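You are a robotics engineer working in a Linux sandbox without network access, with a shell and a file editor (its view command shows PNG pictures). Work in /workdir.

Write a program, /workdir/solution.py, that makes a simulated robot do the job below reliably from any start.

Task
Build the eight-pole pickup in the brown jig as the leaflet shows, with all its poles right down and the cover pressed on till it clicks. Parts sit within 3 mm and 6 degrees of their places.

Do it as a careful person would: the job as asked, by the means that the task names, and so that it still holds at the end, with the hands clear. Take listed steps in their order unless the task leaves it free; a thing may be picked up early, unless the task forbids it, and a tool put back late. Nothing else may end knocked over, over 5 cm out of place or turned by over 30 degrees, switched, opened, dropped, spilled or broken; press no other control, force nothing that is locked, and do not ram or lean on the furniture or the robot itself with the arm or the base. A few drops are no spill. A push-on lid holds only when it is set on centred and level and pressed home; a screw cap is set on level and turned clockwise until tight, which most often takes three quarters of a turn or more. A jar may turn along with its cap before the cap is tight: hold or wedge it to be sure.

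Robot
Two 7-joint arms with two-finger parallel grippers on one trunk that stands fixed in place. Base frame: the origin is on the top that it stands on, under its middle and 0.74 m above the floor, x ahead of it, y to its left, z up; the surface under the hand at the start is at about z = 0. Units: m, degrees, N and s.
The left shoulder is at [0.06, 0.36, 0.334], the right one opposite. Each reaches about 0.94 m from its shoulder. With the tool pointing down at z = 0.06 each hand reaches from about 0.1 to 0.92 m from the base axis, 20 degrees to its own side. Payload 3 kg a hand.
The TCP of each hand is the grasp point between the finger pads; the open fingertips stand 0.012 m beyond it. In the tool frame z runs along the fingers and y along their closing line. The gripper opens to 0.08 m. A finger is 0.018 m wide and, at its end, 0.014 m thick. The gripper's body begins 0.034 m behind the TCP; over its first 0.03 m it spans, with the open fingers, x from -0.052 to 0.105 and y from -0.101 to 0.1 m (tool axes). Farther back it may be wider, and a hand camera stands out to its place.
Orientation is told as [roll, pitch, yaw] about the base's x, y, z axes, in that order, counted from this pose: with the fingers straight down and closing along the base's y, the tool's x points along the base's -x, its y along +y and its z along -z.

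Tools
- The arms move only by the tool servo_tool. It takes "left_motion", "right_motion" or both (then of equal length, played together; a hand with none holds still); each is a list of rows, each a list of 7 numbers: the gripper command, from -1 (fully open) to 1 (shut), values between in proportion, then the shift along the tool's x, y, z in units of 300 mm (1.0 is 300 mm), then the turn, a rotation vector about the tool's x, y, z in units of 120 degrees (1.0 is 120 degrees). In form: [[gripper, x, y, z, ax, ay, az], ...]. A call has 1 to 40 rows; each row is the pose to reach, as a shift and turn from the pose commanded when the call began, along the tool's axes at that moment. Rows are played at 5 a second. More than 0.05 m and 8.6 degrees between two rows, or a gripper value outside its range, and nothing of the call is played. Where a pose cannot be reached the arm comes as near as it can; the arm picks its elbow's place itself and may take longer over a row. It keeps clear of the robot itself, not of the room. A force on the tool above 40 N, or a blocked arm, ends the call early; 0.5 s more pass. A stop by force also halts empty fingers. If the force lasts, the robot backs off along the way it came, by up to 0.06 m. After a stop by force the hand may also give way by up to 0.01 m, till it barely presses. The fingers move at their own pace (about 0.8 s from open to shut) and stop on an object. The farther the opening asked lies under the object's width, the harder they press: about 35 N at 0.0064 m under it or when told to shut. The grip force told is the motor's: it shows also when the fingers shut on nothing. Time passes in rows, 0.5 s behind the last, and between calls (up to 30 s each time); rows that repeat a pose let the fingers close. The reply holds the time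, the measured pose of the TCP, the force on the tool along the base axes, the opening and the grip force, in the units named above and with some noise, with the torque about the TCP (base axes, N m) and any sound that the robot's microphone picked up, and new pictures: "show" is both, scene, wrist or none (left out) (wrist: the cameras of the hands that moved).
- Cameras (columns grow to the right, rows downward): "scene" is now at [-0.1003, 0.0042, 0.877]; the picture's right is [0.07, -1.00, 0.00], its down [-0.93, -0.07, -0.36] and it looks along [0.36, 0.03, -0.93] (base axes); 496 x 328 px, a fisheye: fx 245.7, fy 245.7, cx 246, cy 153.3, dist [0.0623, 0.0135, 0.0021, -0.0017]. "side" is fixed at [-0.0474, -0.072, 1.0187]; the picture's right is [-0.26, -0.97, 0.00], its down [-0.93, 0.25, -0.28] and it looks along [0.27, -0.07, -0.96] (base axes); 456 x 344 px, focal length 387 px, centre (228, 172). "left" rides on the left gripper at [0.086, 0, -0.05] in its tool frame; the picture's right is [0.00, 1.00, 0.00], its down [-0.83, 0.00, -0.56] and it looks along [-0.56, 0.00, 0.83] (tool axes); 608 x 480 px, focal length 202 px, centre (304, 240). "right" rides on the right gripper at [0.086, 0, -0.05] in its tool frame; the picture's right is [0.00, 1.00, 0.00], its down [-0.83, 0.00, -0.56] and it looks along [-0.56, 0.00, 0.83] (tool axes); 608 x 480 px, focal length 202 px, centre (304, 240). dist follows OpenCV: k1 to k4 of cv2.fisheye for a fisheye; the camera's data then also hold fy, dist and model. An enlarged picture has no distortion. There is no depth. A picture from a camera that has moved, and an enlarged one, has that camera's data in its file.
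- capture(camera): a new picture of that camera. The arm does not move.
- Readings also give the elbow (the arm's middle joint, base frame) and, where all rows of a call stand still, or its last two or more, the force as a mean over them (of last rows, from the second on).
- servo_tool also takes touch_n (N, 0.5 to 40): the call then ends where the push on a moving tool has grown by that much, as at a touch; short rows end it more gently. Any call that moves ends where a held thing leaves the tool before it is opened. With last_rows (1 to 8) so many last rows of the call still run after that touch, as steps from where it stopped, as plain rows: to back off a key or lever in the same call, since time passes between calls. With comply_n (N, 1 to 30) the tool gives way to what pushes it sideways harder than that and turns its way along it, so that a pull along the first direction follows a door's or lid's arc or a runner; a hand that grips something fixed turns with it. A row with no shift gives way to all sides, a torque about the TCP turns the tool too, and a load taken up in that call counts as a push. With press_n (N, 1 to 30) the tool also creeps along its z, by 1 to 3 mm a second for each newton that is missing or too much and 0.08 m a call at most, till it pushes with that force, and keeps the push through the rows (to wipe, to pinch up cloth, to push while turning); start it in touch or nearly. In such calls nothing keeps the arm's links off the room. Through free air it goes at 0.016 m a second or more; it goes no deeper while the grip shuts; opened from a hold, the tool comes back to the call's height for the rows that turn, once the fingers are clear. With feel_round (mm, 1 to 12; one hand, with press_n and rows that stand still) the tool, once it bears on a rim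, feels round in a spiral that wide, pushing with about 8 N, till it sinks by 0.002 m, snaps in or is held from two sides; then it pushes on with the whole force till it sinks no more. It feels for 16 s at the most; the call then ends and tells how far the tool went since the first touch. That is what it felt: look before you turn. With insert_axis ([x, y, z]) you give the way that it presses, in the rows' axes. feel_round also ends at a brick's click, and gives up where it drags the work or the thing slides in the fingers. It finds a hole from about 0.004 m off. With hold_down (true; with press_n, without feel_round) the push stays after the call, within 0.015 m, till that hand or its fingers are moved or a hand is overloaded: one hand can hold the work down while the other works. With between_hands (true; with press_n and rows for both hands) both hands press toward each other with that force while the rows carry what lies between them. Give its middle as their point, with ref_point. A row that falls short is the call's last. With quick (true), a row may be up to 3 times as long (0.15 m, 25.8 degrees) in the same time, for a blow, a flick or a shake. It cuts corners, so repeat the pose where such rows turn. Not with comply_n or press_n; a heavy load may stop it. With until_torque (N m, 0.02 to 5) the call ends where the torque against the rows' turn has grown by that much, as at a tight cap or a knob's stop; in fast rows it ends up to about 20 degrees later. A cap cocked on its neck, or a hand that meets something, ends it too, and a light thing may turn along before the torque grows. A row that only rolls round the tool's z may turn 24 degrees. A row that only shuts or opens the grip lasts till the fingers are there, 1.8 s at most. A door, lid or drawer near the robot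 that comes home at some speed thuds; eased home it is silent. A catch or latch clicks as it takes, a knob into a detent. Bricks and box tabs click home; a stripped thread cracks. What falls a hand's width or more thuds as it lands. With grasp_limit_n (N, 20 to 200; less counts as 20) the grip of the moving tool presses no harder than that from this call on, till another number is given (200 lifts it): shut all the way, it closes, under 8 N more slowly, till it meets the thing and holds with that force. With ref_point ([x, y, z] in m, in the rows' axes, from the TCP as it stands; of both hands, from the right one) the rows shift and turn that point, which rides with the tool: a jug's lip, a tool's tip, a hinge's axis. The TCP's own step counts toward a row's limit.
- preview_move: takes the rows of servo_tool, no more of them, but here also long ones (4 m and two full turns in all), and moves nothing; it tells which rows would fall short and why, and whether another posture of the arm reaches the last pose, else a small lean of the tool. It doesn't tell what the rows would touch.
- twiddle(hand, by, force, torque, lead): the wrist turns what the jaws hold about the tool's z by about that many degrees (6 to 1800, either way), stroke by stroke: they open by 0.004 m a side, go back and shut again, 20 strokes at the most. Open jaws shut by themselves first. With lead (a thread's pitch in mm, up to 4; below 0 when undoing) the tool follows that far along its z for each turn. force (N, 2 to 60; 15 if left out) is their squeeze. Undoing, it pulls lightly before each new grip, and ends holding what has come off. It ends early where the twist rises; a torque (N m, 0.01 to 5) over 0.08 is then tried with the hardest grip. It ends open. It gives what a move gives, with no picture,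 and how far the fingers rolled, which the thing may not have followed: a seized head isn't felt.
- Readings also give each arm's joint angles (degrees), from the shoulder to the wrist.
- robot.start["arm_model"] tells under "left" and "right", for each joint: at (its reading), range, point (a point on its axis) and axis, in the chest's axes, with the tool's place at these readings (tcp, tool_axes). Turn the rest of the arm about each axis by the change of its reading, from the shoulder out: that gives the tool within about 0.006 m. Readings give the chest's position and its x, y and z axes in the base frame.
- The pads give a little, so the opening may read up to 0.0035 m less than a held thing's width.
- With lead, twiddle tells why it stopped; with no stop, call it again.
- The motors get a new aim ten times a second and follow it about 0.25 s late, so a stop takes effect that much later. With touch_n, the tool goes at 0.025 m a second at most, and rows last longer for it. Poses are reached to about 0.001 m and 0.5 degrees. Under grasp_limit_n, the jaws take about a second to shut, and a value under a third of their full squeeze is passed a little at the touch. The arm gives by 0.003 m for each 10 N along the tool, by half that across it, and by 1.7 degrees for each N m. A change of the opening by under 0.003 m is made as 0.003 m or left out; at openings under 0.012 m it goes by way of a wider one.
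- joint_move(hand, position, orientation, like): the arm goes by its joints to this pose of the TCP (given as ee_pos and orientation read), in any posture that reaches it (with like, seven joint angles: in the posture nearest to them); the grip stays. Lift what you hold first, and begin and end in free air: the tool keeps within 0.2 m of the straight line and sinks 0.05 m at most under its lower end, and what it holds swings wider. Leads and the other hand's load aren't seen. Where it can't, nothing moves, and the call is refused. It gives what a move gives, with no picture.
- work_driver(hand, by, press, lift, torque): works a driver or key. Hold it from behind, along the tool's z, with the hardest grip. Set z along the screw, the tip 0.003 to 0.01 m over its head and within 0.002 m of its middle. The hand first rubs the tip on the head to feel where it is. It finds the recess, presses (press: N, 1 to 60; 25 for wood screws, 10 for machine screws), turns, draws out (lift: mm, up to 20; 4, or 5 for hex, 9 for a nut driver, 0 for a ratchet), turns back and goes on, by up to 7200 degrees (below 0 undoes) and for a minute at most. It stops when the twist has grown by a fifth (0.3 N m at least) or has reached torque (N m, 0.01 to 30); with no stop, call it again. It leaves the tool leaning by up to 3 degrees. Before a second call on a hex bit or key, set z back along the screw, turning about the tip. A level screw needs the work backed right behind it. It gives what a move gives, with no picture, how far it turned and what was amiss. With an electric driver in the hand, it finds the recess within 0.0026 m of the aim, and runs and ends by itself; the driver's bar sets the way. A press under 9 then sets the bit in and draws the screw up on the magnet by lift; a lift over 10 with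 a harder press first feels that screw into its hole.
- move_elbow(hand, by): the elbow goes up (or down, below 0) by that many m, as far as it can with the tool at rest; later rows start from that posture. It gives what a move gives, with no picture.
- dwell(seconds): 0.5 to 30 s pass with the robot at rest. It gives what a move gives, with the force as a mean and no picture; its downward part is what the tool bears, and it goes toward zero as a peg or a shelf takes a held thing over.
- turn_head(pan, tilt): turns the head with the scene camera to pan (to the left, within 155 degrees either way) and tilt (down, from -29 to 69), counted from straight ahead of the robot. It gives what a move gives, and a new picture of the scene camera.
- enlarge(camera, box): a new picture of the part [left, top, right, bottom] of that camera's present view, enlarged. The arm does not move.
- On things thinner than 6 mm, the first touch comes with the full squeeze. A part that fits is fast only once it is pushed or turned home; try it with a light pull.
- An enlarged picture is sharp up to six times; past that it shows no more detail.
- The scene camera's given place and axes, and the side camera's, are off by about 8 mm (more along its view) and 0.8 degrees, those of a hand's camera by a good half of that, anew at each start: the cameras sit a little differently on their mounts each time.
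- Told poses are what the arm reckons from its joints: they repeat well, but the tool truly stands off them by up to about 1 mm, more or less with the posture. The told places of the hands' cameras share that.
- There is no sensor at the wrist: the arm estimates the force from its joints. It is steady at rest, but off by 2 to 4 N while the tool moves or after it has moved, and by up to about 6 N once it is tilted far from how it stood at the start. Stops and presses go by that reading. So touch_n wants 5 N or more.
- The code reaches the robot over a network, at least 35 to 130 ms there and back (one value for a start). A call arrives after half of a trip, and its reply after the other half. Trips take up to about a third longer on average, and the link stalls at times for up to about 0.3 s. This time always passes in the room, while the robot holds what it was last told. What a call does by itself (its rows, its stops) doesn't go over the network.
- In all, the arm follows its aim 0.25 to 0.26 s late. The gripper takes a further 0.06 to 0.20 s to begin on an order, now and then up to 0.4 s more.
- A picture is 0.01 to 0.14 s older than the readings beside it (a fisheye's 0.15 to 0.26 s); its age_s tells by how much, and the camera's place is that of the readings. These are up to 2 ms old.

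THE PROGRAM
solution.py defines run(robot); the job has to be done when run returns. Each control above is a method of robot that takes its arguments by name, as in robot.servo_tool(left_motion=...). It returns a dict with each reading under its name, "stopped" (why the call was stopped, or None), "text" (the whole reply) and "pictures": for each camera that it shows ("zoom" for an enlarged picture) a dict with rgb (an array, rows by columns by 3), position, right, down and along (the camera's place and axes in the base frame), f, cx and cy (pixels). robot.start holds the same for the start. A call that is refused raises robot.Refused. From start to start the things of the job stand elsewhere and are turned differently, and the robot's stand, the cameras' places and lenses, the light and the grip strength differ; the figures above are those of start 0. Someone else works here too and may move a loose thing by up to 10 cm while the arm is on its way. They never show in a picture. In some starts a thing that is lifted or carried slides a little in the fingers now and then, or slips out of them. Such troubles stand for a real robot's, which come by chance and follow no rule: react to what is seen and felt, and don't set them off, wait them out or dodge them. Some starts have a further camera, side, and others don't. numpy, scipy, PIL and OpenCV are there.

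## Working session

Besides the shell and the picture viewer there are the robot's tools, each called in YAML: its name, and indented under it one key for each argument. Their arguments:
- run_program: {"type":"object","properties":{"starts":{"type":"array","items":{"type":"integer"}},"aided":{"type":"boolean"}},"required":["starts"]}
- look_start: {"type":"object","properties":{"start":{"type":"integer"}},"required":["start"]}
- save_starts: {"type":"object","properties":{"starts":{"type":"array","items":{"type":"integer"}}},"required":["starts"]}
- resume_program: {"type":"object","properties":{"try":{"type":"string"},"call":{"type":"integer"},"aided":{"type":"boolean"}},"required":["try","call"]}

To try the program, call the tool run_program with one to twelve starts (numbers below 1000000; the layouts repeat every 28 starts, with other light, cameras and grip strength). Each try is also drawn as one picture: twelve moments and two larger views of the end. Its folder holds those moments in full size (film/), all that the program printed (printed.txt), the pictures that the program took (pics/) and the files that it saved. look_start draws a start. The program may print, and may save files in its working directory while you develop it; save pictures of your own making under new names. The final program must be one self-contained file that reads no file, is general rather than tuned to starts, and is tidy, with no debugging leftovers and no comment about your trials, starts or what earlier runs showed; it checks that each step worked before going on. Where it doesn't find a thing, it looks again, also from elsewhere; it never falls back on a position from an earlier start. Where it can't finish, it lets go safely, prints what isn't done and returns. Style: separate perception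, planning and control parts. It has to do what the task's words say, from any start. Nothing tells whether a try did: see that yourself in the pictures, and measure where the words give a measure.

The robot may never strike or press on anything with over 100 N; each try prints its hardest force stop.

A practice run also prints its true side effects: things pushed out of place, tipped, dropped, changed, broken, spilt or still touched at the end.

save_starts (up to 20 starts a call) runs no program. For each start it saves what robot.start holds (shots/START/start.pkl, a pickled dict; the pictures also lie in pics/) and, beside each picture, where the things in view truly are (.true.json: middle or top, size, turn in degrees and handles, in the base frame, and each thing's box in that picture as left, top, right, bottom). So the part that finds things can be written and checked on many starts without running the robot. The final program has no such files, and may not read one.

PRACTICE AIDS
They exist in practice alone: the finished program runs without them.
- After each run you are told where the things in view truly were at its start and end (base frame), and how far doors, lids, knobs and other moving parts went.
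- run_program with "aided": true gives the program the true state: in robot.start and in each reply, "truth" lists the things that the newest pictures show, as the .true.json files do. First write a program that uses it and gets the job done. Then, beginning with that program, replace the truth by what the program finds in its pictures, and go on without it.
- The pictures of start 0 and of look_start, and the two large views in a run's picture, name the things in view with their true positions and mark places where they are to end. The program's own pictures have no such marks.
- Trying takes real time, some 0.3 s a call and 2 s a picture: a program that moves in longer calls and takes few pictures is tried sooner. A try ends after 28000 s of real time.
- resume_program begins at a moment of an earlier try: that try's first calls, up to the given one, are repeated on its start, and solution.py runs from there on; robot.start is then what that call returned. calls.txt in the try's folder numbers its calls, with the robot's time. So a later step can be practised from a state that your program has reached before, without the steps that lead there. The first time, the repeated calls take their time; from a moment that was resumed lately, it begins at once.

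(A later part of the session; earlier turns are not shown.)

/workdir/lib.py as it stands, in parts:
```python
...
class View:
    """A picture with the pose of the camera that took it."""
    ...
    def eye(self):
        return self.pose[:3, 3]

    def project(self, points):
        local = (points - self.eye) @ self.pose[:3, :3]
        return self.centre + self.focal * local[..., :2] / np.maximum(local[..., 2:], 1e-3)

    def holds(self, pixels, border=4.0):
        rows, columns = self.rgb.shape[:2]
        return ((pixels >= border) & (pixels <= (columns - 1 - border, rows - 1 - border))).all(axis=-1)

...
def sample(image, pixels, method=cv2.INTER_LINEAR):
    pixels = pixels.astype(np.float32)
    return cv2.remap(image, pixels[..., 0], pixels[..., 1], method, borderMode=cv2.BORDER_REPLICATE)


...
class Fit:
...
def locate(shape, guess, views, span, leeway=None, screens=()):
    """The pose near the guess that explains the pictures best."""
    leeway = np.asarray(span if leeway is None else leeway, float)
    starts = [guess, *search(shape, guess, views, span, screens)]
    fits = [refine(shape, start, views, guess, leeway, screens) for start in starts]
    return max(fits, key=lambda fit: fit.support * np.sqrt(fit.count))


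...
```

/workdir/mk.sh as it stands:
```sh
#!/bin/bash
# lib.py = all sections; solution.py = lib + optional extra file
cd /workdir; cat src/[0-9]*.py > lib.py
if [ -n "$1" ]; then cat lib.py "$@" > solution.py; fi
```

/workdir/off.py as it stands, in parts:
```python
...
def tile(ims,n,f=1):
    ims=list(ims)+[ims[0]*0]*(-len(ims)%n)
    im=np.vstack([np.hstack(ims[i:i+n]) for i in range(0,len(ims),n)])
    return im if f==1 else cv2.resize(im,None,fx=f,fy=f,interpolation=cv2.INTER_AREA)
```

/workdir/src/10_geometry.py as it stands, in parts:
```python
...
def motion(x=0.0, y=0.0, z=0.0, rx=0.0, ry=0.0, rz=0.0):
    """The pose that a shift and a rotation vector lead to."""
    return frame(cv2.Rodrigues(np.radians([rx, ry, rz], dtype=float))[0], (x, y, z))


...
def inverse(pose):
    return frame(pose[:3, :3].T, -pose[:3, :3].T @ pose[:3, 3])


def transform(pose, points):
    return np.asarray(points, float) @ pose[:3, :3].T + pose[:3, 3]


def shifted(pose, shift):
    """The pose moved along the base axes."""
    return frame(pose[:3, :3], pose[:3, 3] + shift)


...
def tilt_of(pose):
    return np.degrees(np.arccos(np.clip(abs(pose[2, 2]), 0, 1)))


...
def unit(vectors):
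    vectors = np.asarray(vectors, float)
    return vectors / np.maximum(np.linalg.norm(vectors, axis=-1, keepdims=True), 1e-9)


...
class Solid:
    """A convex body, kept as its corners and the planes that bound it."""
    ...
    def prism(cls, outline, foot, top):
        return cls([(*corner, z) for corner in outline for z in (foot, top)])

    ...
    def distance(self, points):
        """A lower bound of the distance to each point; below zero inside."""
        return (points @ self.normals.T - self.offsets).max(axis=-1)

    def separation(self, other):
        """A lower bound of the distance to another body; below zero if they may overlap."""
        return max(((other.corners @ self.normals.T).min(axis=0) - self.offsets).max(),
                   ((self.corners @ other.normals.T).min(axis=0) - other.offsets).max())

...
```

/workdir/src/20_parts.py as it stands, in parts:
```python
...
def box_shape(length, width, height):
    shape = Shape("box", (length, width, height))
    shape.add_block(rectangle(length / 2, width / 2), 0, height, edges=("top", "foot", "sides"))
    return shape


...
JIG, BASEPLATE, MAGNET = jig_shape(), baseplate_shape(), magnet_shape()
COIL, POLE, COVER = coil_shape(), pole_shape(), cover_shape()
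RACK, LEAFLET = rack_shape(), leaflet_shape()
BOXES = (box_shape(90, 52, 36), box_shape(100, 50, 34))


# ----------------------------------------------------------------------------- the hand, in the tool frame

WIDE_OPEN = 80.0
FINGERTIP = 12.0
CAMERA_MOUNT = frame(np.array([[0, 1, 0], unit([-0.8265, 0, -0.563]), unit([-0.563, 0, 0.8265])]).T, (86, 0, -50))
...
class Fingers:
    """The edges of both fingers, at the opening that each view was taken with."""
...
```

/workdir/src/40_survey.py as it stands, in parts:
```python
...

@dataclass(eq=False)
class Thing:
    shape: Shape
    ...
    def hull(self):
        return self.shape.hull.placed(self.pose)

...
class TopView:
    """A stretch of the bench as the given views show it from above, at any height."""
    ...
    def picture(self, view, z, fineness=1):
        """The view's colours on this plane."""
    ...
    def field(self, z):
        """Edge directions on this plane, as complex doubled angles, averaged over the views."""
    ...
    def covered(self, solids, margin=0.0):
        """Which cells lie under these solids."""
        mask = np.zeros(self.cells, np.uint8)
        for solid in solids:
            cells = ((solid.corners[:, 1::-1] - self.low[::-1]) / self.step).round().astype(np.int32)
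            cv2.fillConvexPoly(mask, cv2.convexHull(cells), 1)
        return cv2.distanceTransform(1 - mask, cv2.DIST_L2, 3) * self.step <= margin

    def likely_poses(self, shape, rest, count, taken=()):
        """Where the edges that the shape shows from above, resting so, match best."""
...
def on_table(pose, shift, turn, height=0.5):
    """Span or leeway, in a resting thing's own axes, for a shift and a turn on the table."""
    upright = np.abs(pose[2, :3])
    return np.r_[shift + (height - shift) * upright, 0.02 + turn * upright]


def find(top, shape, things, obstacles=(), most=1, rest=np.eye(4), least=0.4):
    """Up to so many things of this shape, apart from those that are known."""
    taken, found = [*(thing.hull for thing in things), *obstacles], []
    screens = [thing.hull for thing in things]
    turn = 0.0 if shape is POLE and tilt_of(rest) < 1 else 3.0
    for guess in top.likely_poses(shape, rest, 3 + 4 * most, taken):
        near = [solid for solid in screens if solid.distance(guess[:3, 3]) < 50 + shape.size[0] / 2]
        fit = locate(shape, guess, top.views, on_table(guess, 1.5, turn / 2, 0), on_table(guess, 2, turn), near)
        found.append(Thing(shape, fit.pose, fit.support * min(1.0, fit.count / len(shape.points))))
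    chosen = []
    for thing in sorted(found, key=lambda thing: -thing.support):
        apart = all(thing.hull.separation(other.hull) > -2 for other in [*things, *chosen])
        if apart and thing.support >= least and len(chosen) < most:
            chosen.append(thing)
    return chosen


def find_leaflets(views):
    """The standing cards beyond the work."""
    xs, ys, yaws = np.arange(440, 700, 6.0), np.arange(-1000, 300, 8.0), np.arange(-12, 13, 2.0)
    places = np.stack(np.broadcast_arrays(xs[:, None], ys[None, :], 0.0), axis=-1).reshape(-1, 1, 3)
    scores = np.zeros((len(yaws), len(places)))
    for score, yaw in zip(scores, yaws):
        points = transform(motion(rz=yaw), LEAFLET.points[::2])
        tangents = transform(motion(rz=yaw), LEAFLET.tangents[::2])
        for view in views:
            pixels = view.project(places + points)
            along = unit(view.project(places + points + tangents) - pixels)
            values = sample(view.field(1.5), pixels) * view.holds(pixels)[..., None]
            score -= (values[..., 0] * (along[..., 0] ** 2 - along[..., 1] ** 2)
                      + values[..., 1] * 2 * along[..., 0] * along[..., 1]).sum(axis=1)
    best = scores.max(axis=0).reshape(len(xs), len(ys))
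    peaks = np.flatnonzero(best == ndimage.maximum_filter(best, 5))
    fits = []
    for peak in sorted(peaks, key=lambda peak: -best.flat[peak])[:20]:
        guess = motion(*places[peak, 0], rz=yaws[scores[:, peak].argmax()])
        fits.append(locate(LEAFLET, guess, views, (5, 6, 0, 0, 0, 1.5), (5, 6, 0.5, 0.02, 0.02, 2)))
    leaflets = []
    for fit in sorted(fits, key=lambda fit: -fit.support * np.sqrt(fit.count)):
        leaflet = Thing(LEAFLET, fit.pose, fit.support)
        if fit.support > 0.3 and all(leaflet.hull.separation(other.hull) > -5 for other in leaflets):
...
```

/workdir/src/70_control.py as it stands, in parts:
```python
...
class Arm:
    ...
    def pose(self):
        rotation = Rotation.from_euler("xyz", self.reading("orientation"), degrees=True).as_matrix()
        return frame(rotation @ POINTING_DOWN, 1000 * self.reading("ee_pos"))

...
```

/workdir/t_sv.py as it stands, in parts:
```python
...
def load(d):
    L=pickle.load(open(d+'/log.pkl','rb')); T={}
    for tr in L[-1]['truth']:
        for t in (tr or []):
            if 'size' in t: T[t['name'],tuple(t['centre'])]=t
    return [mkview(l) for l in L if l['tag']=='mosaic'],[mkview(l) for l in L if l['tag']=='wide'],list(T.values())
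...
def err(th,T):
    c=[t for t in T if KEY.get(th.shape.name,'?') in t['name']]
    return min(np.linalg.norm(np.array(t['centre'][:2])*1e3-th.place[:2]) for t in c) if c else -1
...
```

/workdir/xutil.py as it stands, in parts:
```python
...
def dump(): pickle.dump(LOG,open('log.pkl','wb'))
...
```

```bash
cd /workdir; python - <<'E'
s=open('src/40_survey.py').read()
a=s.index('def find(top')
s=s[:a]+'''def find(top, shape, things, obstacles=(), most=1, rest=np.eye(4), least=0.4):
    """Up to so many things of this shape, apart from those that are known."""
    taken, found = [*(thing.hull for thing in things), *obstacles], []
    screens = [thing.hull for thing in things]
    turn = 0.0 if shape is POLE and tilt_of(rest) < 1 else 3.0
    for guess in top.likely_poses(shape, rest, 3 + 4 * most if shape.size[1] < 15 else 2 + most, taken):
        near = [solid for solid in screens if solid.distance(guess[:3, 3]) < 50 + shape.size[0] / 2]
        span = on_table(guess, 1.5 * top.step, turn / 2, 0)
        fit = locate(shape, guess, top.views, span, on_table(guess, 2, turn), near)
        found.append(Thing(shape, fit.pose, fit.support * min(1.0, fit.count / len(shape.points))))
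    chosen = []
    for thing in sorted(found, key=lambda thing: -thing.support):
        apart = all(thing.hull.separation(other.hull) > -3 for other in [*things, *chosen])
        if apart and thing.support >= least and len(chosen) < most:
            chosen.append(thing)
    return chosen


def find_leaflets(views):
    """The standing cards beyond the work."""
    xs, ys, yaws = np.arange(440, 700, 6.0), np.arange(-1000, 300, 8.0), np.arange(-12, 13, 2.0)
    places = np.stack(np.broadcast_arrays(xs[:, None], ys[None, :], 0.0), axis=-1).reshape(-1, 1, 3)
    scores = np.zeros((len(yaws), len(places)))
    for score, yaw in zip(scores, yaws):
        points = transform(motion(rz=yaw), LEAFLET.points[::2])
        tangents = transform(motion(rz=yaw), LEAFLET.tangents[::2])
        for view in views:
            pixels = view.project(places + points)
            along = unit(view.project(places + points + tangents) - pixels)
            values = sample(view.field(1.5), pixels) * view.holds(pixels)[..., None]
            score -= (values[..., 0] * (along[..., 0] ** 2 - along[..., 1] ** 2)
                      + values[..., 1] * 2 * along[..., 0] * along[..., 1]).sum(axis=1)
    best = scores.max(axis=0).reshape(len(xs), len(ys))
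    peaks = np.flatnonzero(best == ndimage.maximum_filter(best, 5))
    fits = []
    for peak in sorted(peaks, key=lambda peak: -best.flat[peak])[:20]:
        guess = motion(*places[peak, 0], rz=yaws[scores[:, peak].argmax()])
        fits.append(locate(LEAFLET, guess, views, (5, 6, 0, 0, 0, 1.5), (5, 6, 0.5, 0.02, 0.02, 2)))
    leaflets = []
    for fit in sorted(fits, key=lambda fit: -fit.support * np.sqrt(fit.count)):
        leaflet = Thing(LEAFLET, fit.pose, fit.support)
        if fit.support > 0.3 and all(leaflet.hull.separation(other.hull) > -5 for other in leaflets):
            leaflets.append(leaflet)
    return leaflets


def find_guitar(views):
    """Solids round the teal guitar body and round the fittings that stand on it."""
    top = TopView(views, (40, -400), (560, 400), 2.0)
    votes, seen = np.zeros(top.cells), np.zeros(top.cells)
    for view in views:
        colours = np.log(top.picture(view, GUITAR_HEIGHT).astype(np.float32) + 8)
        redness, shown = colours[..., 0] - colours[..., 1], top.shown(view, GUITAR_HEIGHT)
        votes += shown & (redness < np.percentile(redness[shown], 70) - 0.45)
        seen += shown
    labels, count = ndimage.label(ndimage.binary_opening(votes >= np.maximum(0.5 * seen, 1), iterations=2))
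    if not count:
        return []
    body = labels == 1 + np.argmax(np.bincount(labels.ravel())[1:])
    rim = ndimage.binary_dilation(body, iterations=6)
    inner = ndimage.binary_erosion(ndimage.binary_fill_holes(rim), iterations=18, border_value=1) & rim
    solids = []
    for region, height in ((rim, GUITAR_HEIGHT), (inner, 72.0)):
        if region.sum() > 500:
            outline = cv2.convexHull(top.points(0)[region][:, :2].astype(np.float32))
            solids.append(Solid.prism(cv2.approxPolyDP(outline, 2.0, True)[:, 0], 0, height))
    return solids


class Bench:
    """Where the things on the bench were last seen."""

    def __init__(self):
        self.jig, self.built, self.loose = None, [], []
        self.fixtures, self.leaflets, self.guitar = [], [], []

    @property
    def things(self):
        return [self.jig, *self.built, *self.loose, *self.fixtures]

    def missing(self, shape):
        return dict(PARTS)[shape] - sum(thing.shape is shape for thing in self.built + self.loose)

    def read_survey(self, close_views, wide_views):
        """Finds everything anew; False if the jig does not show."""
        jigs = find(TopView(close_views, *WORK_AREA, 2.0), JIG, [], least=0.28)
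        if not jigs:
            return False
        self.jig, self.loose, self.fixtures = jigs[0], [], []
        self.align(close_views)
        top = TopView(close_views, *WORK_AREA, 2.0)
        for shape in (RACK, *BOXES):
            self.fixtures += find(top, shape, self.things, least=0.33)
        self.leaflets, self.guitar = find_leaflets(wide_views), find_guitar(wide_views)
        self.find_missing(close_views, *WORK_AREA)
        return True

    def align(self, views):
        """Shifts each view so that all agree on the jig."""
        for view in views:
            fit = locate(JIG, self.jig.pose, [view], (2, 2, 0, 0, 0, 0), (2, 2, 0.01, 0.01, 0.01, 0.01),
                         [thing.hull for thing in self.built])
            if fit.support > 0.3:
                view.pose = shifted(view.pose, self.jig.pose[:3, 3] - fit.pose[:3, 3])

    def find_missing(self, views, low, high):
        coarse, fine = TopView(views, low, high, 2.0), TopView(views, low, high, 1.0)
        obstacles = [*(leaflet.hull for leaflet in self.leaflets), *self.guitar[1:]]
        for shape, least in ((COVER, 0.4), (BASEPLATE, 0.4), (COIL, 0.4), (MAGNET, 0.45), (POLE, 0.3)):
            for rest in RESTS.get(shape, [np.eye(4)]):
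                if self.missing(shape):
                    top = fine if shape.size[1] < 15 else coarse
                    self.loose += find(top, shape, self.things, obstacles, self.missing(shape), rest, least)
'''
s=s.replace("return cv2.distanceTransform(1 - mask, cv2.DIST_L2, 3) * self.step <= margin","return cv2.distanceTransform(1 - mask, cv2.DIST_L2, 3) <= margin / self.step")
s=s.replace('''@dataclass(eq=False)
class Thing''','''WORK_AREA = ((50, -700), (510, 50))
GUITAR_HEIGHT = 45.0


@dataclass(eq=False)
class Thing''')
open('src/40_survey.py','w').write(s)
s=open('src/20_parts.py').read()
s=s.replace('''BOXES = (box_shape(90, 52, 36), box_shape(100, 50, 34))
''','''BOXES = (box_shape(90, 52, 36), box_shape(100, 50, 34))

PARTS = ((BASEPLATE, 1), (MAGNET, 1), (COIL, 2), (POLE, 8), (COVER, 1))
LYING_POLE = motion(-12, 0, 4.75, ry=90)
RESTS = {POLE: (np.eye(4), LYING_POLE)}
''')
open('src/20_parts.py','w').write(s)
E
./mk.sh
cat > t_sv2.py <<'E'
import time,sys,off,cProfile
from t_sv import *
def recal(d,M,W):
    L=pickle.load(open(d+'/log.pkl','rb')); F=[l for l in L if l['tag']=='finger']; tools=[l['tool'] for l in L if l['tag']=='mosaic']
    for k in (0,2):
        V=[View(dict(rgb=l['rgb'],f=l['f'],cx=l['cx'],cy=l['cy']),CAMERA_MOUNT,[],round(l['opening'],1)) for l in F[k:k+2]]; fit=Fit(np.eye(4))
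        for span in (16,4,2): fit=locate(Fingers(),fit.pose,V,(span,span,span,0,0,0),(5,5,5,.6,.6,.6))
        for j in (k,k+1): M[j].pose=W[j].pose=tools[j]@inverse(fit.pose)@CAMERA_MOUNT
def go(d):
    M,W,T=load(d); recal(d,M,W); t0=time.time(); b=Bench(); b.read_survey(M,W)
    print(d[-7:],' '.join(f'{t.shape.name[:2]}{t.support*100:.0f}'+('' if err(t,T)<2.5 else f'/{err(t,T):.0f}')+'L'*int(tilt_of(t.pose)>9) for t in b.things+b.leaflets),[s.name for s,_ in PARTS if b.missing(s)],f'{time.time()-t0:.0f}s')
    pickle.dump(dict(jig=b.jig.pose,loose=[(t.shape.name,t.pose) for t in b.loose],fixtures=[(t.shape.size,t.pose) for t in b.fixtures],leaflets=[t.pose for t in b.leaflets],guitar=[s.corners for s in b.guitar]),open(d+'/bench.pkl','wb'))
    big=TopView(W,(20,-750),(560,260),1.0); im=np.median([big.picture(v,36) for v in W],axis=0).astype('u1')[:,:,::-1].copy()
    for s in b.guitar+[t.hull for t in b.things+b.leaflets]: cv2.polylines(im,[cv2.convexHull((s.corners[:,1::-1]-big.low[::-1]).round().astype('i4'))],True,(0,255,0),1)
    return im
if __name__=='__main__':
  ims=[go(d) for d in sys.argv[2:]]
  cv2.imwrite(sys.argv[1],off.tile(ims,2 if len(ims)<7 else 3,0.8 if len(ims)<7 else .6))
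E
export OMP_NUM_THREADS=1; python t_sv2.py v/t.png runs/011_start{0,1,2,3,4,5} > /tmp/a.txt & python t_sv2.py v/t2.png runs/011_start{6,7,8,9,10,11} > /tmp/b.txt; wait; cat /tmp/a.txt /tmp/b.txt
```

```text
_start0 ji58 co68 ba70 co70 co59 ma68 po63 po62 po57 po56 po55 po54 po54 po51 ra65 bo53 bo55 le73 le55/145 [] 24s
_start1 ji48 co62 ba50 co60 co59 ma64 po54 po53 po53 po52 po52 po47 po46 po45 ra56 bo43 bo46 le62/4 le56/3 [] 23s
_start2 ji54 co72 ba71 co66 co56 ma57 po61 po59 po58 po58 po55 po53 po53 po52 ra70 bo51 le64 le75 [] 23s
_start3 ji48 co68 ba63 co66 co63 ma65 po60 po58 po54 po53 po53 po50 po49 po47 ra74 bo52 bo41 le68 le69 le53/6 [] 22s
_start4 ji47 co66 ba62 co58 co52 ma80 po58 po58 po56 po56 po54 po54 po53 po46 ra59 bo52 bo51 le68/3 le56 [] 24s
_start5 ji61 co63 ba73 co68 co62 ma79 po68 po57 po57 po56 po53 po50 po47 po42/346 ra69 bo56 bo60 le72/3 le55/133 [] 25s
_start6 ji51 co68 ba70 co69 co64 ma74 po58 po57 po57 po56 po53 po52 po50 po46 ra71 bo41 bo41 le70 le61/3 [] 22s
_start7 ji49 co62 ba77 co69 co64 ma77 po66 po63 po63 po59 po57 po56 po53 po43 ra71 bo59 bo67 le70 le56 [] 23s
_start8 ji52 co56 ba59 co58 co53 ma55 po54 po52 po49 po44 po44/424 po42 po40 po38 ra63 bo47 bo48 le66 le48 [] 22s
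_start9 ji51 co65 ba64 co69 co63 ma83 po65 po63 po62 po62 po56 po55 po54 po53 ra62 bo54 bo63 le63 le59/3 [] 24s
start10 ji35 co63 ba68 co56 co55 ma73 po53 po53 po50 po48 po45 po42/291 po41/287 po39 ra67 bo43 bo43 le64 le59/3 [] 22s
start11 ji48 co69 ba63 co69 co68 ma75 po64 po63 po62 po56 po53 po53 po51 po50 ra66 bo47 bo56 le64/3 le50 [] 22s
```

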